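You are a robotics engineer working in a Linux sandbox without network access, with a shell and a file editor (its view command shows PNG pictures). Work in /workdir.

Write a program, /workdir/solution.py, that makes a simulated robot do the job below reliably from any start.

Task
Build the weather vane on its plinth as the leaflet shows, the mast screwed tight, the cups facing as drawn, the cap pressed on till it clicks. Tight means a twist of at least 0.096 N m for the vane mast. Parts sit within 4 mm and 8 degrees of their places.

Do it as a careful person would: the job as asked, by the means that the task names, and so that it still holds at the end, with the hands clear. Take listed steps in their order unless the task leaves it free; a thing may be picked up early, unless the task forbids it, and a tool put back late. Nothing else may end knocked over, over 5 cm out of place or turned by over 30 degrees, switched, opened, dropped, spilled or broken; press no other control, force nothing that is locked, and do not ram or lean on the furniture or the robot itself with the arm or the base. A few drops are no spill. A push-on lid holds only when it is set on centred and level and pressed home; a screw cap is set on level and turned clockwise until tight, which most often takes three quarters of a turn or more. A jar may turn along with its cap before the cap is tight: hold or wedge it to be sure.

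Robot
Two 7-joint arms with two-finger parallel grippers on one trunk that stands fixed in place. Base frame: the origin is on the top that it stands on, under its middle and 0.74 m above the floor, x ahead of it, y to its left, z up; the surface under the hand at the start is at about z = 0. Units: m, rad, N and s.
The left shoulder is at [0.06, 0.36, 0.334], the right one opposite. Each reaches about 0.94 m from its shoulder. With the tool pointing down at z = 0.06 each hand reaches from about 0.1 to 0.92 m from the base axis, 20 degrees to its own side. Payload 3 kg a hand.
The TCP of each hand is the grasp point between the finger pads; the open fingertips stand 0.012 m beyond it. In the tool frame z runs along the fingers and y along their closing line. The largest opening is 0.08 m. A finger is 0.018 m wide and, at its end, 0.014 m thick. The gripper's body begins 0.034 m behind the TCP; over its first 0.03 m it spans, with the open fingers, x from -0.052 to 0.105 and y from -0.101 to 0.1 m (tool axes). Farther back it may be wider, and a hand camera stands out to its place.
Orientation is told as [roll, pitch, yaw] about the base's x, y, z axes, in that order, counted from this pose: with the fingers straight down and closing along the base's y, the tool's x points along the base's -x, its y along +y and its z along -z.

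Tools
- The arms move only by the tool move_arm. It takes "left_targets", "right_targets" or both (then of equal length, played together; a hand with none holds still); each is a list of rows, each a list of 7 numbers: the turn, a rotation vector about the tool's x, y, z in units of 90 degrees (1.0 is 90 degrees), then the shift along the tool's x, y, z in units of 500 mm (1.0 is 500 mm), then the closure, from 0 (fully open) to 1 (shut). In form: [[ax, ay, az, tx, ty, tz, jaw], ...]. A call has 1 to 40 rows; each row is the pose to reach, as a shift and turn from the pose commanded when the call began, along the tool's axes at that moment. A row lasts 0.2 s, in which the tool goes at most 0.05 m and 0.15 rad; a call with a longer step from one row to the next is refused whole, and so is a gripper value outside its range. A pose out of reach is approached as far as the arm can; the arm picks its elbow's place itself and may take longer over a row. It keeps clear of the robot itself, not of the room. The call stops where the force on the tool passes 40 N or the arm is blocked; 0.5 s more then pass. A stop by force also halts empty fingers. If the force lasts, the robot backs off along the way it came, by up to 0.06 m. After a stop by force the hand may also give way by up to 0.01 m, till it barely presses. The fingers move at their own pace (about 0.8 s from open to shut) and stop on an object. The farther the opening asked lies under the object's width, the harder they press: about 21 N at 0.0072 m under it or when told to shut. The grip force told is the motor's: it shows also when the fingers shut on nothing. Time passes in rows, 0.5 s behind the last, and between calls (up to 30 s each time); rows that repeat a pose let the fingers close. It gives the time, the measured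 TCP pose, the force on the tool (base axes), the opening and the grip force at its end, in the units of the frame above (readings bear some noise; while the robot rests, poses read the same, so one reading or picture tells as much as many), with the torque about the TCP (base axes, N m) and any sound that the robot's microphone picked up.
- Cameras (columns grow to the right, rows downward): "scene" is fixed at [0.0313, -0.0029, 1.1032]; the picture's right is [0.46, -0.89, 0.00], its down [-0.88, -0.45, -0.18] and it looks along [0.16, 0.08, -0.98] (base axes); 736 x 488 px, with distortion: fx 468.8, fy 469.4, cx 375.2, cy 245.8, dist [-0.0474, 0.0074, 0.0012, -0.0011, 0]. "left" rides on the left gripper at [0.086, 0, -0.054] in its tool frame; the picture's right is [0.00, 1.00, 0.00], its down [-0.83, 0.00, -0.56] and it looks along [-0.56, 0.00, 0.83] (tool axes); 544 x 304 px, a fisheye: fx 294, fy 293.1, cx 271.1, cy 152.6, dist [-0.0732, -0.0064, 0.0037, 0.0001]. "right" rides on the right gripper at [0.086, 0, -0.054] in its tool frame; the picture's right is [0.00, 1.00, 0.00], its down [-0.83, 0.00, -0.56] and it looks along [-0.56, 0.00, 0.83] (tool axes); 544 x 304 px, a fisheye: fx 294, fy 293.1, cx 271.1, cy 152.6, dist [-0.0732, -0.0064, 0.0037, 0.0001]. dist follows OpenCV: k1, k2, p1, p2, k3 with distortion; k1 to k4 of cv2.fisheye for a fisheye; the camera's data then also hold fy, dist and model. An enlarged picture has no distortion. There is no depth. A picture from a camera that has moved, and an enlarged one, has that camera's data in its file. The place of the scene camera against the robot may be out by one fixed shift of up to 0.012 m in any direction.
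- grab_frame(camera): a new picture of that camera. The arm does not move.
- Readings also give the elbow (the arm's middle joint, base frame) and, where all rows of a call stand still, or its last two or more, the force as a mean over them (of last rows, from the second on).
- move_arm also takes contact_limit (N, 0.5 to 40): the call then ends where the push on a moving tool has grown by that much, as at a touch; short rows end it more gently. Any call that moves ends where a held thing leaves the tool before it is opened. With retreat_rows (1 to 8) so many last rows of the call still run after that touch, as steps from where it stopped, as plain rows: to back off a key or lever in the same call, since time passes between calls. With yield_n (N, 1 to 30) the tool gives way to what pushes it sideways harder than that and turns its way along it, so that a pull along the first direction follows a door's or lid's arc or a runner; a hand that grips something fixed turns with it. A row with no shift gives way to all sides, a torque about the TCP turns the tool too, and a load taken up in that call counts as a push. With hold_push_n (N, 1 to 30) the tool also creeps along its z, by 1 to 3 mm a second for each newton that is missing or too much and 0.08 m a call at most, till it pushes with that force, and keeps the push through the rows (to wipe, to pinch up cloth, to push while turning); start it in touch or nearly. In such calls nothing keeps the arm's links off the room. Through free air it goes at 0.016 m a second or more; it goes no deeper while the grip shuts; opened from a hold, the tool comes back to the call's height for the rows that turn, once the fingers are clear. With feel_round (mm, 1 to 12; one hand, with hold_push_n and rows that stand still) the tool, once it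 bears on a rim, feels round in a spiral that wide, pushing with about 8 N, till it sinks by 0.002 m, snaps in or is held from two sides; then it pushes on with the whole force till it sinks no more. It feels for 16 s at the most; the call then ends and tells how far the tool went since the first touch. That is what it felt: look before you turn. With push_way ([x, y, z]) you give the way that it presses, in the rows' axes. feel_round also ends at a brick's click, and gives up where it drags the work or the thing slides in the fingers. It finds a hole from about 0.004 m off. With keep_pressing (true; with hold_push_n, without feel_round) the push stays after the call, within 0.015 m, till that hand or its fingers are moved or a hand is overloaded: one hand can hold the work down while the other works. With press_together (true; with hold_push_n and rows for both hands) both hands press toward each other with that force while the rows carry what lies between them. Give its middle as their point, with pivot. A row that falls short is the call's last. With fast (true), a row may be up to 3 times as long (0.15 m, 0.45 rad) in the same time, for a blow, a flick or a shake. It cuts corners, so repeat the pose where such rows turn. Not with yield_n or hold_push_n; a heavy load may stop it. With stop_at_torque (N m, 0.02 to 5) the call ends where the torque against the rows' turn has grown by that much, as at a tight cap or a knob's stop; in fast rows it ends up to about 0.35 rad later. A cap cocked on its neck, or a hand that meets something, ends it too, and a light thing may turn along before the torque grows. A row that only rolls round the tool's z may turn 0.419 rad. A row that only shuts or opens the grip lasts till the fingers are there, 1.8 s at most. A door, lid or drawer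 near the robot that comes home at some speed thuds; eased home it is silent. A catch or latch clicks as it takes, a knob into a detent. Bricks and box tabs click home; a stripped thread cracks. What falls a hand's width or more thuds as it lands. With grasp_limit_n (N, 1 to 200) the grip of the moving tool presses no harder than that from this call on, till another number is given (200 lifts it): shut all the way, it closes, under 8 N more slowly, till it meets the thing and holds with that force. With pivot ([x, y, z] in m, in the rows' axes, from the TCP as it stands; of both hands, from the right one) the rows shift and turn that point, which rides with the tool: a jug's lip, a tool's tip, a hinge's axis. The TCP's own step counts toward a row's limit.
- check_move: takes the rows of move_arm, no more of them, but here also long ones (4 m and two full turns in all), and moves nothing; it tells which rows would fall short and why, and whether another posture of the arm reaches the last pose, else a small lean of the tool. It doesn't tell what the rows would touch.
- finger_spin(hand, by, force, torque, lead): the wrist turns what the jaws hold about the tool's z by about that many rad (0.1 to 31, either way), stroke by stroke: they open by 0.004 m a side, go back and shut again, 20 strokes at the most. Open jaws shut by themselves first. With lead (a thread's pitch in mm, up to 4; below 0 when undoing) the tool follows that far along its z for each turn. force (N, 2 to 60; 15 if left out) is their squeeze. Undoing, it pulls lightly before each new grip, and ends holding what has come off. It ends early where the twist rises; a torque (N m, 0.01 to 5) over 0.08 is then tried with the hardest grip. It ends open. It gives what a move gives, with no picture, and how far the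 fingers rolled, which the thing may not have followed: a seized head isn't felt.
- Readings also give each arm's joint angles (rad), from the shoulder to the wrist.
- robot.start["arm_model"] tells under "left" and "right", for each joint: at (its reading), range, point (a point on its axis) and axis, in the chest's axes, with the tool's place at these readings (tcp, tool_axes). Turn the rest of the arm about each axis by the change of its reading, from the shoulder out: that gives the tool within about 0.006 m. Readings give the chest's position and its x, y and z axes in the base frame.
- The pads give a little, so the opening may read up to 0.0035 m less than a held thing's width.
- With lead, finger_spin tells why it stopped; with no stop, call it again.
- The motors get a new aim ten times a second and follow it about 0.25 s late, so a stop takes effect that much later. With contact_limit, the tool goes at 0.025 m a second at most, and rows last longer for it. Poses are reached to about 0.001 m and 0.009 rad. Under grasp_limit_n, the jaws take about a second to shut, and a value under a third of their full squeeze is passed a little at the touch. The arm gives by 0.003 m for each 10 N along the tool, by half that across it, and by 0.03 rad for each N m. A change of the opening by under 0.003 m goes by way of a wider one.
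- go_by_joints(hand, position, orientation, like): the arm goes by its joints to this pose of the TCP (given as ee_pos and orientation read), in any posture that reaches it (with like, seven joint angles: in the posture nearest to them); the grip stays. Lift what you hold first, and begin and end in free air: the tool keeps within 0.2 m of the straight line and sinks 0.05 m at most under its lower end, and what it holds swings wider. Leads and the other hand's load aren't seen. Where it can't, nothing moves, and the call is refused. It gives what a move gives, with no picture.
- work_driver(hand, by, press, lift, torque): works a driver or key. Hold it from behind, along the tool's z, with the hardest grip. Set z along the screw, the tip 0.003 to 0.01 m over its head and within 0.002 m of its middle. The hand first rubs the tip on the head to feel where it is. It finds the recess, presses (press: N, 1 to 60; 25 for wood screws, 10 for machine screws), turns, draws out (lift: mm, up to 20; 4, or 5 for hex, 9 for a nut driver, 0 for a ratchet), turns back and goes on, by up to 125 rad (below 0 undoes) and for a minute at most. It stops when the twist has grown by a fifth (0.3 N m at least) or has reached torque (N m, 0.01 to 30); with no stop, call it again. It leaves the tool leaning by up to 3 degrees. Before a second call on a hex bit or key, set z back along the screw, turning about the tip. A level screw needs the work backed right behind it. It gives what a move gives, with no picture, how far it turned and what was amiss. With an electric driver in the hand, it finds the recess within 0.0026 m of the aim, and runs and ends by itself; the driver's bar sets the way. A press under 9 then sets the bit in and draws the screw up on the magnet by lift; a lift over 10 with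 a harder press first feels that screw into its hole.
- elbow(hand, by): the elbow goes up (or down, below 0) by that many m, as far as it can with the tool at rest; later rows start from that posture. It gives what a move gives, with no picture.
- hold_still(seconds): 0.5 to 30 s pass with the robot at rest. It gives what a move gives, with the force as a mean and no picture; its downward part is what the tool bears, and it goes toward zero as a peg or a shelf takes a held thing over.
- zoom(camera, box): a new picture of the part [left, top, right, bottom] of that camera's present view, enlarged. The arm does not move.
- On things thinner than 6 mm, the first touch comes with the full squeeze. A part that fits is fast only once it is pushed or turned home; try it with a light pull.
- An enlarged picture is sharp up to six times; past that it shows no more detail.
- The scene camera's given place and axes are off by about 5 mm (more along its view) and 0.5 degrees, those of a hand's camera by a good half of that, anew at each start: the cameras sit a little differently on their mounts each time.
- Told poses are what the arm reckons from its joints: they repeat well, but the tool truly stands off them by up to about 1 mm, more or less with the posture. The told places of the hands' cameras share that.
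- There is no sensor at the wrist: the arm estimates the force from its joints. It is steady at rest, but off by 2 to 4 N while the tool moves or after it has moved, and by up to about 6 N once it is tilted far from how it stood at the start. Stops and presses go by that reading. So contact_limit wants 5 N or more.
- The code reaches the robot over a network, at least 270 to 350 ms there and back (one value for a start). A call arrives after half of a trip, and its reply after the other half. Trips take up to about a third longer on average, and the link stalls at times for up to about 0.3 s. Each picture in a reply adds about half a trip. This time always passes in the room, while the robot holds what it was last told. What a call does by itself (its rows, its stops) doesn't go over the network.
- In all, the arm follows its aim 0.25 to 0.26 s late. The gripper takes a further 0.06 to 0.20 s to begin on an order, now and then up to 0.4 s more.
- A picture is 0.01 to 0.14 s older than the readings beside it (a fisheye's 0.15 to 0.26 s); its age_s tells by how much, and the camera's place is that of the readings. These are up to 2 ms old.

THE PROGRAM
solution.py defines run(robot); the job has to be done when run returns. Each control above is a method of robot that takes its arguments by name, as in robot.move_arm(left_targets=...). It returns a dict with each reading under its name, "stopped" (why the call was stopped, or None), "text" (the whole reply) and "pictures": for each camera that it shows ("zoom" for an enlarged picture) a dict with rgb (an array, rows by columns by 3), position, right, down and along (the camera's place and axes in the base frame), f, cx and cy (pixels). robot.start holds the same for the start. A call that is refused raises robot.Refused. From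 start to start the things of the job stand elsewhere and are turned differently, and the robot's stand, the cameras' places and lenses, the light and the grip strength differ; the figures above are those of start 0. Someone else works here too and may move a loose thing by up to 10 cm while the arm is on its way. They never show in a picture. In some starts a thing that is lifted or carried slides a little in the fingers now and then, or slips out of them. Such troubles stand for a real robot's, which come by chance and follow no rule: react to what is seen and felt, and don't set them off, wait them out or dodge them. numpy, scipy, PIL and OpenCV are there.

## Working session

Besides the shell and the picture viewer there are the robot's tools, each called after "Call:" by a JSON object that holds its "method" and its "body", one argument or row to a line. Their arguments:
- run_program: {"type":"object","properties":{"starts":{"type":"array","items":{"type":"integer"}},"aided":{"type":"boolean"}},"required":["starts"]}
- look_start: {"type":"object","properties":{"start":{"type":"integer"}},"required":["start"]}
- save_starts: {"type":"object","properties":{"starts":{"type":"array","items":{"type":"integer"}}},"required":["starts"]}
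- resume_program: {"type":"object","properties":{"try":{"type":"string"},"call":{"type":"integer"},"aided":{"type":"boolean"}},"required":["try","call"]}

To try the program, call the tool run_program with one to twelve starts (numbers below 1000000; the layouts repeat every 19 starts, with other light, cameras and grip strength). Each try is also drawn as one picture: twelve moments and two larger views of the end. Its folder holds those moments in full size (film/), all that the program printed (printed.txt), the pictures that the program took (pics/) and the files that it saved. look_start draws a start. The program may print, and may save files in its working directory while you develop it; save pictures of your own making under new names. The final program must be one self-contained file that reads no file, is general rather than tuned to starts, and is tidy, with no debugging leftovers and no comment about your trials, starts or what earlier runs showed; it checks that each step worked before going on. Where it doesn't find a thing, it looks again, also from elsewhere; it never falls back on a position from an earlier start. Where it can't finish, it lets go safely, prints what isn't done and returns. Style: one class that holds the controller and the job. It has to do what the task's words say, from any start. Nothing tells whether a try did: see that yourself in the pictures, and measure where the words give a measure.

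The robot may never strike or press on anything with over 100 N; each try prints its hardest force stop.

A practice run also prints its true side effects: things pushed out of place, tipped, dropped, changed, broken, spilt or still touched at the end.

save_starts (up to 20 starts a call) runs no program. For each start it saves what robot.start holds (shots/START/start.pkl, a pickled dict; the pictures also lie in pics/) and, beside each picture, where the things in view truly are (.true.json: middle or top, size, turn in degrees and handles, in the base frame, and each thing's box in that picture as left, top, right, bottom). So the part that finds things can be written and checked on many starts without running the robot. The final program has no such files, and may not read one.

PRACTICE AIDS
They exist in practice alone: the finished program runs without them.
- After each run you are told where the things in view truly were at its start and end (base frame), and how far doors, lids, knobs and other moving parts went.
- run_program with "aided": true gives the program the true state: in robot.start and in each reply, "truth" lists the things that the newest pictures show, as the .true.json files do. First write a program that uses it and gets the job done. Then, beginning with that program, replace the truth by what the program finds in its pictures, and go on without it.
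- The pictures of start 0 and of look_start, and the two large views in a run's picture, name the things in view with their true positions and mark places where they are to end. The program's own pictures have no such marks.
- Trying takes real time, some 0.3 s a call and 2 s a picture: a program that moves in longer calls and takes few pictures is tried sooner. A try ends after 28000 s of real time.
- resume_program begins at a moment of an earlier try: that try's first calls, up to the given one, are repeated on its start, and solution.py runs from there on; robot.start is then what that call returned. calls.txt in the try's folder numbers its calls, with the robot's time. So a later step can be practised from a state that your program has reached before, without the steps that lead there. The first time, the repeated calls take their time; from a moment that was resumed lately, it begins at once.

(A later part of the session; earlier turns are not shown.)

```bash
cd /workdir && sed -n 1,400p dev/p6_job.py
```

```text
# ----------------------------------------------------------------------------------------------------- the job

TOOL_DOWN = np.diag([-1.0, 1.0, -1.0])
COMPASS = ('red', 'green', 'blue', 'yellow')  # north, west, south, east: anticlockwise from above
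SPINDLE_TIP = 192 * MM
APPROACH = 0.06
SWEEP = PI / 3
PITCH = 1.0 * MM
PLATES = ('tile', 'fin', 'head')
CORNERS = box(2, 2, 2)

# How far a thing may be off from where it is expected: as a rule, and after a mishap.
RESTING = slack(3, 0.4, 5, 1), slack(6, 6, 12, 3)
HELD = slack(1.2, 2, 2), slack(4, 8, 8)
SEATED = slack(1, 1.5, 2, 1.5), slack(2, 4, 8, 4), slack(4, 10, 12, 9)
SWAYING = slack(0.8, 2.5, 1.2), slack(1, 4, 2), slack(1, 4, 7)
FIXED = slack(1, 0.3, 1), slack(2, 0.8, 2, 1.5)
# How a held part may have slid: down by so much, and round the closing line by so much.
SLIDES = [(0.012, 0), (0.024, 0)] + [(0.003, way * turn) for turn in (0.3, 0.6, 0.9, 1.2) for way in (1, -1)]


def make_thing(name, colour, base=None, place=(0, 0, 0), yaw=0.0, entry=None, proud=0):
    """A thing of the kit with its seat on another one.

    It first meets that one `entry` above the seat, and stays `proud` of it until it is screwed or pressed home.
    """
    m, local = KIT[name], yawed(yaw, np.array(place) * MM)
    seat = Record(base=base, local=local, entry=entry or m.peg or SPINDLE_TIP - local[2, 3], proud=proud * MM)
    return Record(name=name, colour=colour, model=m, seat=seat, T=None, built=base is None, handy=None, spot=None,
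                  spins=name in ('shaft', 'cross'))


def leaflet(plinth):
    """The steps of the leaflet.  Each is a list of parts, which may go on in any order."""
    quarters = [k * PI / 2 for k in range(4)]
    mast = make_thing('mast', 'wood', plinth, entry=11.2 * MM, proud=4)
    shaft = make_thing('shaft', 'wood', mast, (0, 0, 98.5), -PI / 2)
    cross = make_thing('cross', 'wood', mast, (0, 0, 160.5))
    return [[mast],
            [make_thing('tile', colour, plinth, rot(Z * way) @ (53, 0, 0), way + PI / 2)
             for way, colour in zip(quarters, COMPASS)],
            [make_thing('bead', 'white', mast, (0, 0, 84.5))],
            [shaft],
            [make_thing('fin', 'blue', shaft, (-80, 0, 16)), make_thing('head', 'red', shaft, (80, 0, 16))],
            [make_thing('spacer', 'black', mast, (0, 0, 118.5))],
            [cross],
            [make_thing('cup', colour, cross, rot(Z * way) @ (66, 0, 10), way - PI / 2)
             for way, colour in zip(quarters, ('white', 'white', 'white', 'red'))],
            [make_thing('cap', 'black', mast, (0, 0, 184.3), proud=1)]]


def levelled(T):
    return yawed(heading(T[:3, 0]), T[:3, 3])


class VaneBuilder:
    """The controller and the job.  A move that goes wrong raises RuntimeError, and the step is taken up again."""

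    def __init__(self, robot):
        self.robot, self.reading = robot, robot.start
        self.hands = [self.make_hand('left', 1), self.make_hand('right', -1)]
        self.hands[0].other, self.hands[1].other = self.hands[::-1]
        self.plinth = make_thing('plinth', 'brown')
        self.steps = leaflet(self.plinth)
        self.parts = [part for step in self.steps for part in step]
        self.board = Record(model=BOARD, T=pose((0.3, 0, 0.02)), built=True)
        self.walls = np.array([0.72, 0.53])
        self.stand = as_balls([(-0.01, 0, z) for z in np.arange(0, 1, 0.04)] + [(0.04, 0, 0.04)], 0.06)
        self.fixtures, self.free = self.stand, np.zeros((0, 3))
        self.unsure, self.clicked, self.tried = True, False, None
        self.failures, self.mishaps, self.screwed = [], 0, 0.0
        self.random = np.random.default_rng(0)
        self.read()

    def make_hand(self, name, side):
        start = self.robot.start
        picture = start['pictures'][name]
        hand = Record(name=name, side=side, arm=make_arm(start['arm_model'][name], np.array(start['chest position'])),
                      lens=picture, aim=self.told_pose(name), closure=0.0, load=None, grasp=None, trail=[],
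                      refused=[], work=None, square=False, calibrated=False)
        axes = np.stack([picture['right'], picture['down'], picture['along']], 1)
        hand.mount = inv(hand.aim) @ pose(picture['position'], rot(rotvec(axes)))
        hand.rest = pose((0.36, 0.38 * side, 0.52), TOOL_DOWN @ rot(Y * 0.25))
        hand.rest_q = inverse(hand.arm, hand.rest)[0][0]
        return hand

    @property
    def floor(self):
        return 0.03 if self.plinth.T is None else self.plinth.T[2, 3] - PLINTH_HEIGHT

    def ground(self, points):
        """The height of the table, the board or the plinth under each point."""
        if self.plinth.T is None:
            return self.floor
        return self.floor + PLINTH_HEIGHT * lies_over(self.plinth, points) - BOARD_HEIGHT * ~lies_over(self.board, points)

    def place(self, seat):
        """The pose of a seat, also of one on a part that is still to be built in."""
        return (seat.base.T if seat.base.built else self.place(seat.base.seat)) @ seat.local

    def goal(self, seat):
        """The pose of a seat, as if what it is on did not lean."""
        T = self.place(seat)
        return pose(T[:3, 3], (levelled(T @ inv(seat.local)) @ seat.local)[:3, :3])

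    # ------------------------------------------------------------------------------------------------- the steps

    def build(self):
        """Takes the leaflet's steps, and then sees once more to the arrow and the rotor, which turn freely."""
        steps = self.steps + [step for step in self.steps if step[0].seat.base.spins]
        try:
            while steps:
                self.take_step(steps[0])
                del steps[0]
        except (RuntimeError, self.robot.Refused) as trouble:
            print(f'Stopped, as {trouble}.')
        self.withdraw()
        left = dict.fromkeys(part.name for step in steps for part in step)
        print(f'Not done: {", ".join(left)}.' if left else 'The weather vane is built.')

    def take_step(self, step):
        self.failures, self.mishaps = [], 0
        for _ in range(60):
            try:
                if self.advance(step):
                    return
            except (RuntimeError, self.robot.Refused) as trouble:
                self.mishaps += 1
                if self.mishaps > 8 + 2 * len(step):
                    raise
                print(f'Trying again, as {trouble}.')
                self.failures += [(self.tried.hand, self.tried.q)] if self.tried else []
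                self.unsure = True
        raise RuntimeError('the step makes no headway')

    def advance(self, step):
        """Makes the next move of a step, and tells whether that ended it."""
        self.tried = None
        for hand in self.hands:
            self.back_off(hand)
        holder = next((hand for hand in self.hands if hand.load), None)
        waiting = [part for part in step if not part.built]
        if holder:
            self.deliver(holder, any(part is holder.load for part in waiting))
        elif self.unsure:
            self.survey()
        elif waiting:
            self.pick(self.next_pick(waiting))
        else:
            finish = {'mast': self.tighten, 'fin': self.true_up, 'cup': self.true_up, 'cap': self.press_home}
            if step[0].name in finish:
                finish[step[0].name](*step)
            return True
        return False

    def next_pick(self, waiting):
        """A way to take a part that will be hard to get at later, else one of the step, else one in its way."""
        loose = [part for part in self.parts if not part.built and part.T is not None]
        later = [part for part in loose if not any(part is other for other in waiting)]
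        waiting = [part for part in waiting if part.T is not None]
        for part in later:
            if part.handy is None:
                part.handy = self.will_be_handy(part, part.T)
        plans = itertools.chain((self.plan_aside(part) for part in later if not part.handy),
                                (self.plan(part, part.seat, self.surroundings(part)) for part in waiting),
                                (self.plan_aside(part) for part in waiting),
                                (self.plan_aside(part) for part in loose for other in waiting
                                 if part is not other and norm((part.T - other.T)[:3, 3]) < 0.11))
        plan = next(filter(None, plans), None)
        if not plan:
            raise RuntimeError('no part of it can be reached' if waiting else 'a part is not to be seen')
        return plan[0]

    def deliver(self, hand, due):
        """Sets the held part into its seat if it is due and the grip suits; else stands it on the board."""
        part = hand.load
        self.inspect(hand, part, HELD)
        option = self.plan_held(hand, part.seat) if due and not part.spot else None
        if option:
            self.set_in(option)
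        else:
            self.set_aside(hand, self.spots(part))

    def withdraw(self):
        """Puts down what a hand still holds, and takes both hands clear."""
        for hand in sorted(self.hands * 2, key=lambda hand: hand.load is None):
            try:
                self.back_off(hand)
                if hand.load:
                    self.set_aside(hand, self.spots(hand.load, for_good=True))
                self.travel(hand, hand.rest, hand.rest_q)
            except (RuntimeError, self.robot.Refused) as trouble:
                print(f'The {hand.name} hand is not clear yet, as {trouble}.')

    # ---------------------------------------------------------------------------------------------- handling parts

    def go_to(self, option):
        """Takes the hand to where an option begins."""
        hand, self.tried = option.hand, option
        self.make_room(option)
        if not hand.load:
            self.open(hand, option.opening)
        self.travel(hand, option.start, option.start_q)
        hand.work = option
        if option.seat:
            hand.grasp = hand.grasp @ inv(option.same)
            self.read()

    def reach_for(self, option, leeways):
        """Takes a close look at the part, then brings the fingers to it.  By a flat one they feel for the ground."""
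        hand, part, expected = option.hand, option.part, option.part.T
        self.go_to(option)
        if not self.inspect(hand, part, leeways):
            raise RuntimeError(f'the {part.name} is not where it was')
        if gap_between(part.model, expected, part.T) > 0.015:
            raise RuntimeError(f'the {part.name} has moved')
        T = part.T @ inv(expected) @ option.T
        room = self.headroom(T, hand_model(round(option.opening / MM)).boxes)
        if np.ptp(part.model.corners @ part.T[2, :3]) > 0.012:
            self.move(hand, shifted(T, Z * max(0, 0.7 * MM - room)), pace=8 * MM)
        else:
            self.move(hand, shifted(T, Z * (5 * MM - room)), pace=8 * MM)
            self.move(hand, shifted(T, -Z * (4 * MM + room)), pace=0.7 * MM, contact_limit=7)
            self.move(hand, shifted(hand.aim, Z * 0.5 * MM))

    def pick(self, option):
        hand, part = option.hand, option.part
        self.reach_for(option, RESTING)
        self.open(hand, 0)
        if not max(2 * MM, option.grip.width - 8 * MM) < hand.opening < option.grip.width + 2.5 * MM:
            raise RuntimeError(f'the fingers missed the {part.name}')
        hand.load, hand.grasp, part.lay = part, inv(hand.T) @ part.T, part.T
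        hand.square = part.name != 'cup' and abs(option.grip.T[2, 1]) < 0.01
        self.clicked = False
        self.move(hand, shifted(hand.aim, Z * 0.012), shifted(hand.aim, Z * 0.05), pace=0.01)
        hand.work = None

    def holding(self, hand, T):
        """The pose of the tool that holds its part at T."""
        tool = T @ inv(hand.grasp)
        if norm(rotvec((inv(tool) @ hand.T)[:3, :3])) > 0.25:
            raise RuntimeError(f'the {hand.load.name} has slid in the fingers')
        return tool

    def let_go(self, hand):
        """Opens the fingers and draws them back."""
        hand.load = None
        self.open(hand, hand.work.opening)
        back = -hand.aim[:3, 2]
        self.move(hand, shifted(hand.aim, 0.01 * back), shifted(hand.aim, APPROACH * back), pace=0.015)
        hand.work = None

    def back_off(self, hand):
        """Takes a hand whose work was broken off straight up into free air."""
        option, hand.work = hand.work, None
        if option:
            if not hand.load:
                self.open(hand, option.opening)
            rise = max(option.start[2, 3], option.T[2, 3] + 0.04) - hand.T[2, 3]
            if rise > 0:
                self.move(hand, shifted(hand.aim, Z * rise), pace=8 * MM)

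    def set_aside(self, hand, spots):
        part = hand.load
        option = next(filter(None, (self.plan_held(hand, spot) for spot in spots)), None)
        part.spot = part.handy = None
        if not option:
            raise RuntimeError(f'there is no place for the {part.name}')
        self.go_to(option)
        self.inspect(hand, part, HELD)
        T = self.holding(hand, option.own)
        self.move(hand, shifted(T, Z * 0.012), pace=0.015)
        self.move(hand, shifted(T, -Z * 1.5 * MM), pace=MM, contact_limit=8)
        part.T = option.own
        self.let_go(hand)
        if not self.inspect(hand, part, RESTING):
            raise RuntimeError(f'the {part.name} did not stay where it was put')

    def set_in(self, option):
        """Sets the held part into its seat, watched by the other hand, and sees that it stays there."""
        hand, part, seat = option.hand, option.part, option.seat
        self.go_to(option)
        self.post_watcher(option)
        self.find_hole(hand, part)
        rest = max(option.drop, seat.proud)
        for beyond in 1.5 * MM, 3 * MM, 4.5 * MM:
            level = (self.unloaded(seat.base) @ seat.local)[2, 3] + rest
            reach = max(0, (hand.aim @ hand.grasp)[2, 3] - level + beyond)
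            self.move(hand, shifted(hand.aim, -Z * reach), pace=max(1.5 * MM, reach / 20), contact_limit=10)
            self.watch(hand, part)
            if self.height(part) < rest + 2.5 * MM:
                break
        else:
            raise RuntimeError(f'the {part.name} sticks on its way in')
        self.turn_true(hand, seat.base)
        self.let_go(hand)
        self.check_seated(hand, part, seat.proud)

    def check_seated(self, hand, part, proud=0.0):
        part.T, part.built = shifted(self.place(part.seat), Z * proud), True
        part.built = self.watch(hand, part) and self.sits(part)
        if not part.built:
            raise RuntimeError(f'the {part.name} does not sit right')

    def find_hole(self, hand, part):
        """Pecks at the seat, correcting after each peck and spiralling out, until the part's tip is in."""
        entry, tip, lag = part.seat.entry, -Z * part.model.peg, np.zeros(3)
        for peck in range(20):
            if not self.watch(hand, part):
                raise RuntimeError(f'the {part.name} is not to be seen at its seat')
            if self.height(part) < entry - 2 * MM:
                return
            lag += (apply(hand.aim @ hand.grasp, tip) - apply(part.T, tip) - lag) * (0.5, 0.5, 0)
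            spiral = 0.4 * MM * np.sqrt(max(0, peck - 2)) * rot(Z * 2.4 * peck)[:, 0]
            aim = self.holding(hand, shifted(self.goal(part.seat), Z * entry + lag + spiral))
            above = shifted(aim, Z * 6 * MM)
            if peck:
                lift = shifted(hand.aim, Z * (above - hand.aim)[2, 3])
                self.move(hand, lift, above, above, shifted(aim, -Z * 3.5 * MM), pace=2.5 * MM)
            else:
                self.move(hand, shifted(aim, Z * 0.012), above, pace=5 * MM)
        raise RuntimeError(f'the {part.name} does not go in')

    def height(self, part):
        return (inv(self.place(part.seat)) @ part.T)[2, 3]

    def sits(self, part):
        off = inv(self.place(part.seat)) @ part.T
        for same in part.model.same:
            T = off @ same
            error = angle(T[:3, 2], Z) if len(part.model.same) >= 12 else norm(rotvec(T[:3, :3]))
            if error < 0.11 and norm(T[:3, 3] - Z * np.clip(T[2, 3], 0, part.seat.proud)) < 3.5 * MM:
                return True
        return False

    def askew(self, base):
        """How far the arrow or the rotor has to turn to face as drawn."""
        return wrap(heading(self.place(base.seat)[:3, 0]) - heading(base.T[:3, 0])) if base.spins else 0

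    def turn_true(self, hand, base):
        """Turns the arrow or the rotor to face as drawn, by the part that the hand holds in it."""
        turn = np.clip(self.askew(base), -0.35, 0.35)
        if abs(turn) > 0.015:
            self.swing(hand, base.T[:3, 3], turn)
            self.carry(base, twisted(base.T, np.append(np.zeros(5), turn), base.T[:3, 3]))

    def swing(self, hand, point, turn):
        """Turns the tool about the upright through a point."""
        twists = np.linspace(0, (0, 0, 0, 0, 0, turn), 2 + int(abs(turn) / 0.04))[1:]
        self.move(hand, *(twisted(hand.aim, twist, point) for twist in twists), pace=8 * MM)

    def true_up(self, *parts):
        """Sees that the arrow or the rotor, with these parts in it, faces as drawn."""
        base = parts[0].seat.base
        if abs(self.askew(base)) > 0.024 + 0.01 * self.mishaps:
            option = self.best_way(parts, lambda part: [grip for grip in part.model.grips if grip.cost < 2.5])
            self.reach_for(option, SEATED)
            self.post_watcher(option)
            self.open(option.hand, 0)
            self.watch(option.hand, option.part)
            self.turn_true(option.hand, base)
            self.let_go(option.hand)
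            self.check_seated(option.hand, option.part)
            if abs(self.askew(base)) > 0.024:
                raise RuntimeError(f'the {base.name} does not face as drawn')

    def best_way(self, parts, grips_of, roll=0):
        """The best way to bring a hand to one of some built parts; `roll` weighs room for the wrist to turn."""
        options = [option for hand, part in itertools.product(self.hands, parts)
                   for option in self.pickings(hand, part, grips_of(part), self.surroundings(part))]
        for option in options:
            option.cost += roll * (option.q[6] - (option.hand.arm.low[6] + option.hand.arm.high[6]) / 2) ** 2
        plan = self.cheapest([[option] for option in options])
        if not plan:
            raise RuntimeError(f'the {parts[0].name} is out of reach')
        return plan[0]

    def tighten(self, mast):
        """Spins the mast down by its spindle, then turns it tight by the post, which gives the fingers more hold."""
        self.spin_down(mast)
        option = self.plan_sweep(mast)
        hand = option.hand
        self.reach_for(option, SEATED)
        for stroke in range(2):
            if stroke:
                self.swing(hand, mast.T[:3, 3], SWEEP)
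            self.open(hand, 0, limit=28)
            self.swing(hand, mast.T[:3, 3], -SWEEP)
            self.open(hand, option.opening)
        self.let_go(hand)
        self.post_watcher(option)
        self.check_seated(hand, mast)
        if self.height(mast) > 1.8 * MM:
            self.screwed = mast.seat.proud - self.height(mast) - MM
            raise RuntimeError('the mast is not screwed home')
        mast.T = self.place(mast.seat)

    def spin_down(self, mast):
```

```bash
cd /workdir && sed -n 400,720p dev/p6_job.py
```

```text
    def spin_down(self, mast):
        """Spins the mast till it is down by its thread's length and resists, or till the fingers slip on it."""
        option = self.best_way([mast], lambda part: grips([(0, 0, 173)], Y, 6, leans=[0]), roll=1)
        hand = option.hand
        self.reach_for(option, SEATED)
        for _ in range(7):
            turn = (mast.seat.proud - self.screwed) / PITCH * 2 * PI
            reply = self.call('finger_spin', hand=hand.name, by=np.clip(turn + 1.5, 1, 31), force=40, lead=PITCH / MM)
            hand.aim, hand.closure = hand.T, 1 - hand.opening / 0.08
            self.screwed += reply['fingers rolled'] / (2 * PI) * PITCH
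            if turn - reply['fingers rolled'] < (1 if reply['stopped'] else -1):
                break
        else:
            raise RuntimeError('the mast binds on its thread')
        self.let_go(hand)
        mast.T = self.place(mast.seat)

    def press_home(self, cap):
        """Presses the cap with the shut fingertips, harder each time, until it has clicked and is right down."""
        option = self.best_way([cap], lambda part: grips([(0, 0, 33)], Y, 0, leans=[0]))
        hand = option.hand
        self.reach_for(option, SEATED)
        self.open(hand, 0)
        above = hand.aim
        for limit in 14, 25, 32:
            if limit < 30 or not self.clicked:
                self.move(hand, shifted(above, -Z * 0.02), pace=MM, contact_limit=limit)
                self.move(hand, above, pace=5 * MM)
        self.let_go(hand)
        cap.built = self.inspect(hand, cap, SEATED) and self.sits(cap)
        if not (cap.built and self.clicked):
            raise RuntimeError('the cap has not clicked home')
        self.unsure = True

    # --------------------------------------------------------------------------------------------------- planning

    def plan(self, part, seat, balls):
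        """The best pair of a way to take the part and a way to bring it to the seat with that same grip."""
        chains = []
        for hand in self.hands:
            pickings = self.pickings(hand, part, part.model.grips, balls)
            usable = [grip for grip in part.model.grips if any(option.grip is grip for option in pickings)]
            settings = self.settings(hand, part, usable, seat, balls, 4.5 * MM)
            chains += [[first, then] for first in pickings for then in settings if then.grip is first.grip]
        return self.cheapest(chains)

    def plan_held(self, hand, seat):
        held = Record(T=inv(hand.grasp), width=hand.opening, cost=0.0)
        options = self.settings(hand, hand.load, [held], seat, self.surroundings(hand.load), 1.5 * MM)
        return (self.cheapest([[option] for option in options]) or [None])[0]

    def plan_aside(self, part):
        """A way to move a part to a handier spot."""
        balls = self.surroundings(part)
        pickings = [[option] for hand in self.hands for option in self.pickings(hand, part, part.model.grips, balls)]
        if (part.name in PLATES and part.T[2, 2] > 0.95) or not self.cheapest(pickings):
            return None
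        for spot in self.spots(part):
            plan = self.plan(part, spot, balls)
            if plan:
                part.spot = spot
                return plan
        return None

    def plan_sweep(self, mast):
        """A way to take the mast by its post from which the hand can swing clockwise round it."""
        chains, balls, post = [], self.surroundings(mast), grips([(0, 0, 72)], Y, 20)
        for hand in self.hands:
            options = self.pickings(hand, mast, post, balls)
            for first in options:
                turned = [yawed(-SWEEP * share)[:3, :3] @ first.T[:3, :3] for share in (0, 0.5, 1)]
                chain = [option for R in turned for option in options if option.grip is first.grip
                         and np.allclose(option.T[:3, :3], R, atol=0.05) and norm(option.q - first.q) < 1.6]
                chains += [chain] * (len(chain) == 3)
        plan = self.cheapest(chains)
        if not plan:
            raise RuntimeError('there is no room to tighten the mast')
        plan[0].postures = np.vstack([option.postures for option in plan])
        return plan[0]

    def will_be_handy(self, part, T):
        """Whether the part, lying at T, can be taken to its seat when its turn comes."""
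        turn = next(k for k, step in enumerate(self.steps) if any(part is other for other in step))
        before = [other for step in self.steps[:turn] for other in step if not other.built]
        ghosts = [as_balls(apply(self.place(other.seat), other.model.points))
                  for other in before + self.steps[turn] if other is not part]
        plan = self.plan(Record(model=part.model, T=T), part.seat,
                         np.concatenate([self.surroundings(part, *before), *ghosts]))
        return bool(plan) and sum(option.cost for option in plan) < 9

    def spots(self, part, for_good=False):
        """Free places on the board where the part will be handy, upright or lying as it does; the roomiest first."""
        if part.spot:
            yield part.spot
        m, others = part.model, self.surroundings(part)
        rest = m.rests[np.argmin(m.rests @ part.T[2, :3])]
        room = cdist(self.free[:, :2], others[others[:, 2] > self.floor + 0.012, :2]).min(1)
        merit = (room.clip(max=m.radius + 0.06) + 0.7 * norm(self.free - self.plinth.T[:3, 3]).clip(max=0.26)
                 - 0.1 * norm(self.free - part.T[:3, 3]) + self.random.normal(0, 0.008, len(room)))
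        for count, k in enumerate(np.argsort(-merit)[:24]):
            down = rest if count % 2 or part.name in PLATES else -Z
            turn = rot(Z * self.random.uniform(-PI, PI)) @ aligning(down, -Z)
            corners = (m.corners - m.middle) @ turn.T
            T = pose(self.free[k] - turn @ m.middle - Z * corners[:, 2].min(), turn)
            if room[k] > norm(corners[:, :2]).max() + 0.012 and (for_good or self.will_be_handy(part, T)):
                yield Record(base=self.board, local=inv(self.board.T) @ T, entry=0.02)

    def pickings(self, hand, part, grips_, balls):
        """The ways in which the hand reaches the part where it lies."""
        options = []
        for grip, same in itertools.product(grips_, part.model.same):
            T, opening = part.T @ same @ grip.T, min(0.08, grip.width + 0.018)
            rise = max(0, MM - self.headroom(T, hand_model(round(opening / MM)).boxes)) if T[2, 2] < 0.1 else np.inf
            if rise < 8 * MM:
                T = shifted(T, Z * rise)
                options.append(Record(grip=grip, T=T, start=shifted(T, -APPROACH * T[:3, 2]), opening=opening, seat=None,
                                      own=part.T, spare=2.5 * MM, cost=grip.cost + 1 + T[2, 2] + 150 * rise))
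        return self.in_reach(hand, part, options, balls)

    def settings(self, hand, part, grips_, seat, balls, spare):
        """The ways in which the hand reaches a seat with the part, with so much room to spare."""
        options, goal = [], self.goal(seat)
        for grip, same in itertools.product(grips_, part.model.same):
            T, opening = goal @ same @ grip.T, min(0.08, grip.width + 0.012)
            if T[2, 2] < 0.2 and (grip.cost < 2.5 or seat.base is self.board):
                rise = max(0, MM - self.headroom(T, hand_model(round(opening / MM)).boxes))
                T = shifted(T, Z * rise)
                options.append(Record(grip=grip, T=T, start=shifted(T, Z * (seat.entry + 0.025)), opening=opening,
                                      seat=seat, same=same, own=shifted(goal, Z * rise), spare=spare,
                                      cost=1 + T[2, 2] + (150 * rise if rise < 8 * MM else np.inf)))
        return self.in_reach(hand, part, options, balls)

    def in_reach(self, hand, part, options, balls):
        if not options:
            return []
        starts, start_costs = inverse(hand.arm, [option.start for option in options])
        ends, end_costs = inverse(hand.arm, [option.T for option in options], starts)
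        balls = np.concatenate([balls, self.robot_balls(hand.other, hand.other.rest_q)])
        for option, start, end, cost in zip(options, starts, ends, np.maximum(start_costs, end_costs)):
            option.hand, option.part, option.start_q, option.q, option.balls = hand, part, start, end, balls
            option.checks = [self.arm_risk, self.hand_risk]
            option.cost += cost + 0.02 * norm(start - hand.q) ** 2 + 3 * max(0, -0.06 - hand.side * option.T[1, 3])
            failures = [norm(end - q) < 0.5 for other, q in self.failures if other is hand]
            option.cost += 0.4 * len(failures) + 2 * sum(failures) ** 3 + (np.inf if norm(end - start) > 0.8 else 0)
        return [option for option in options if option.cost < 50]

    @staticmethod
    def cheapest(chains):
        """The chain of options with the least cost.  Risks add to the cost and are only worked out where needed."""
        queue = sorted((sum(option.cost for option in chain), k) for k, chain in enumerate(chains))
        while queue:
            bound, k = heapq.heappop(queue)
            option = max(chains[k], key=lambda option: len(option.checks))
            if sum(option.cost for option in chains[k]) <= bound:
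                if not option.checks:
                    return chains[k]
                option.cost += option.checks.pop()(option)
            total = sum(option.cost for option in chains[k])
            if np.isfinite(total):
                heapq.heappush(queue, (total, k))
        return None

    @staticmethod
    def hand_risk(option):
        """How near the hand comes to other things.  Where the spindle is in its way, the part slides the last bit."""
        T, boxes, option.drop = option.T, hand_model(round(option.opening / MM)).boxes, 0.0
        balls = option.balls[norm(option.balls[:, :3] - apply(T, -0.09 * Z)) < 0.21 + option.balls[:, 3]]
        top = option.seat.entry + 0.025 if option.seat else 0.05
        if option.seat:
            drops = np.arange(0, max(MM, option.seat.entry - 0.025), 4 * MM)
            first = bisect.bisect(drops, False, key=lambda drop: box_gap(shifted(T, Z * drop), boxes, balls) > 5 * MM)
            option.drop = drops[min(first, len(drops) - 1)]
        own, T = shifted(option.own, Z * option.drop), shifted(T, Z * option.drop)
        retreat = [shifted(T, -back * T[:3, 2]) for back in (0, 0.015, 0.035, APPROACH)]
        option.path = [shifted(T, Z * rise) for rise in np.linspace(0, top - option.drop, 3)] + retreat[1:]
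        gap = 1
        for step in option.path:
            gap = min(gap, box_gap(step, boxes, balls))
            if gap < option.spare:
                return np.inf
        own = as_balls(apply(own, option.part.model.points))
        if any(box_gap(step, boxes, own) < 0.7 * MM for step in retreat):
            return np.inf
        return 2 * max(0, 1 - gap / 0.012) ** 2 + 15 * option.drop

    def arm_risk(self, option):
        option.postures, costs = inverse(option.hand.arm, [option.path[k] for k in (0, 2, -1)], option.q)
        gaps = self.gaps(option.hand, option.postures, hand_model(round(option.opening / MM)).boxes, option.balls)
        return 0 if np.isfinite(costs).all() and gaps.min() > min(option.spare, 2.5 * MM) else np.inf

    def headroom(self, T, boxes):
        """How high some boxes that ride with the tool are above the ground."""
        corners = apply(T, boxes[:, :1] + boxes[:, 1:] * CORNERS)
        return (corners[..., 2] - self.ground(corners)).min()

    def known(self, *left_out):
        return [t for t in (self.plinth, *self.parts) if t.T is not None and not any(t is out for out in left_out)]

    def surroundings(self, *left_out):
        """Balls for all that the hands must keep clear of.  The plinth's top counts as ground instead."""
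        return np.concatenate([self.fixtures] + [as_balls(apply(t.T, t.model.points) - Z * 4 * MM * (t is self.plinth))
                                                 for t in self.known(*left_out)])

    @staticmethod
    def robot_balls(hand, q):
        """Balls round an arm and its hand, with some room to spare."""
        T, balls = links(hand.arm, q[None])
        grid = [(0, y, z, 40) for y in (-70, -35, 0, 35, 70) for z in (-55, -95, -130)]
        grid += [(0, y, -8, 24) for y in (-45, -15, 15, 45)] + [(88, 0, -60, 30), (50, 0, -80, 25), (-40, 0, -60, 28)]
        grid = np.array(grid) * MM
        return np.concatenate([balls[0], np.hstack([apply(T[0], grid[:, :3]), grid[:, 3:]])]) + (0, 0, 0, 0.015)

    def gaps(self, hand, postures, boxes, balls):
        """For each posture, the least distance of the arm and its hand from the balls and the walls."""
        result = []
        for T, own in zip(*links(hand.arm, postures)):
            moving = own[4:]
            high = balls[balls[:, 2] + balls[:, 3] > (moving[:, 2] - moving[:, 3]).min() - 0.03]
            middles, halves = apply(T, boxes[:, 0]), boxes[:, 1] @ np.abs(T[:3, :3]).T
            result.append(min(box_gap(T, boxes, np.concatenate([balls, own[:13]])),
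                              (cdist(moving[:, :3], high[:, :3]) - moving[:, 3:] - high[:, 3]).min(initial=1),
                              (self.walls - (middles + halves)[:, :2]).min(),
                              (self.walls - moving[:, :2] - moving[:, 3:]).min(),
                              (moving[:, 2] - moving[:, 3]).min() - self.floor,
                              self.headroom(T, boxes) + 2.5 * MM))
        return np.array(result)

    def hand_boxes(self, hand):
        boxes = hand_model(round(hand.opening / MM)).boxes
        if hand.load is None:
            return boxes
        return np.concatenate([boxes, [bounds(apply(hand.grasp, solid)) for solid in hand.load.model.solids]])

    def make_room(self, option):
        """Sends the other arm to rest if it stands in the way of an option."""
        hand = option.hand
        boxes, balls = hand_model(round(option.opening / MM)).boxes, self.robot_balls(hand.other, hand.other.q)
        if self.gaps(hand, np.vstack([option.postures, option.start_q]), boxes, balls).min() < 2.5 * MM:
            self.park(hand.other)

    def park(self, hand):
        """Sends an arm to rest, after the other one if that is in its way."""
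        for mover in hand, hand.other, hand:
            if norm(hand.q - hand.rest_q) > 0.2:
                self.follow(mover, self.route(mover, mover.rest_q) or [], mover.rest)

    def travel(self, hand, T, q):
        """Goes through free air to a pose and posture."""
        for rounds in 2, 4, 6, 8:
            route = self.route(hand, q, rounds)
            if route is None:
                self.park(hand.other)
            elif self.follow(hand, route, T):
                return
        raise RuntimeError('there is no free way for the arm')

    def follow(self, hand, route, end):
        """Goes along a route, and tells whether the arm took every leg of it."""
        for q in route:
            T = end if q is route[-1] else forward(hand.arm, q[None])[0][0]
            hand.trail.append(hand.q)
            try:
                reply = self.call('go_by_joints', hand=hand.name, position=T[:3, 3].tolist(), like=q.tolist(),
                                  orientation=Rotation.from_matrix(T[:3, :3] @ TOOL_DOWN).as_euler('xyz').tolist())
            except self.robot.Refused:
                hand.refused.append(np.append(hand.q, q))
                return False
            self.after_move(hand, T, reply)
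        return True

    def route(self, hand, goal, rounds=2):
        """The postures on the shortest free way to another one; None if no way is found."""
        if norm(goal - hand.q) < 1e-3:
            return []
        boxes, ends = self.hand_boxes(hand), np.array([hand.q, goal])
        balls = np.concatenate([self.surroundings(hand.load), self.robot_balls(hand.other, hand.other.q)])
        end_gaps, end_places = self.gaps(hand, ends, boxes, balls), forward(hand.arm, ends)[0][:, :3, 3]

        def risk(first, last):
            if any(norm(leg - np.append(first, last)) < 0.3 for leg in hand.refused):
                return np.inf
            postures = np.linspace(first, last, 4 + int(np.abs(last - first) @ (20, 20, 12, 14, 6, 6, 3)))
            places = forward(hand.arm, postures)[0][:, :3, 3]
            line = np.linspace(places[0], places[-1], 20)
            if cdist(places, line).min(1).max() > 0.17 or places[:, 2].min() < line[:, 2].min() - 0.04:
                return np.inf
            need, worst = (end_gaps + 0.08 * cdist(places, end_places)).min(1).clip(max=0.02) - 2 * MM, 0
            for k in (2, 0, 1, 3):
                gaps = self.gaps(hand, postures[k::4], boxes, balls)
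                if (gaps < need[k::4].clip(max=8 * MM)).any():
                    return np.inf
                worst = max(worst, (need[k::4] - gaps).max())
            return 250 * worst

        nodes, risks = np.vstack([ends, hand.rest_q, *hand.trail[-3:]]), {}
        for _ in range(rounds):
            vias = self.vias(hand, ends)
            nodes = np.vstack([nodes, vias[self.gaps(hand, vias, boxes, balls) > 8 * MM]])
            lengths = 0.7 + cdist(nodes, nodes)
            for leg in risks:
                lengths[leg] = lengths[leg[::-1]] = lengths[leg] + risks[leg]
            for _ in range(200):
                before, way = dijkstra(lengths, indices=0, return_predecessors=True)[1], [1]
                while way[0] > 0:
                    way.insert(0, before[way[0]])
                if way[0] < 0:
                    break
                leg = next((leg for leg in zip(way, way[1:]) if leg not in risks and leg[::-1] not in risks), None)
                if leg is None:
                    return list(nodes[way[1:]])
                risks[leg] = risk(*nodes[list(leg)])
                lengths[leg] = lengths[leg[::-1]] = lengths[leg] + risks[leg]
        return None

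    def vias(self, hand, ends, count=24):
        """Random postures round the ends of a way and between them, mostly higher up."""
        seeds = ends[0] + self.random.uniform(-1, 2, (count, 1)).clip(0, 1) * (ends[1] - ends[0])
        twists = self.random.normal((0, 0.03 * hand.side, 0.15, 0, 0, 0), [0.07] * 3 + [0.15] * 3, (count, 6))
        twists *= self.random.uniform(0.2, 1.5, (count, 1))
        postures, costs = inverse(hand.arm, [twisted(T, twist, T[:3, 3])
                                             for T, twist in zip(forward(hand.arm, seeds)[0], twists)], seeds)
```

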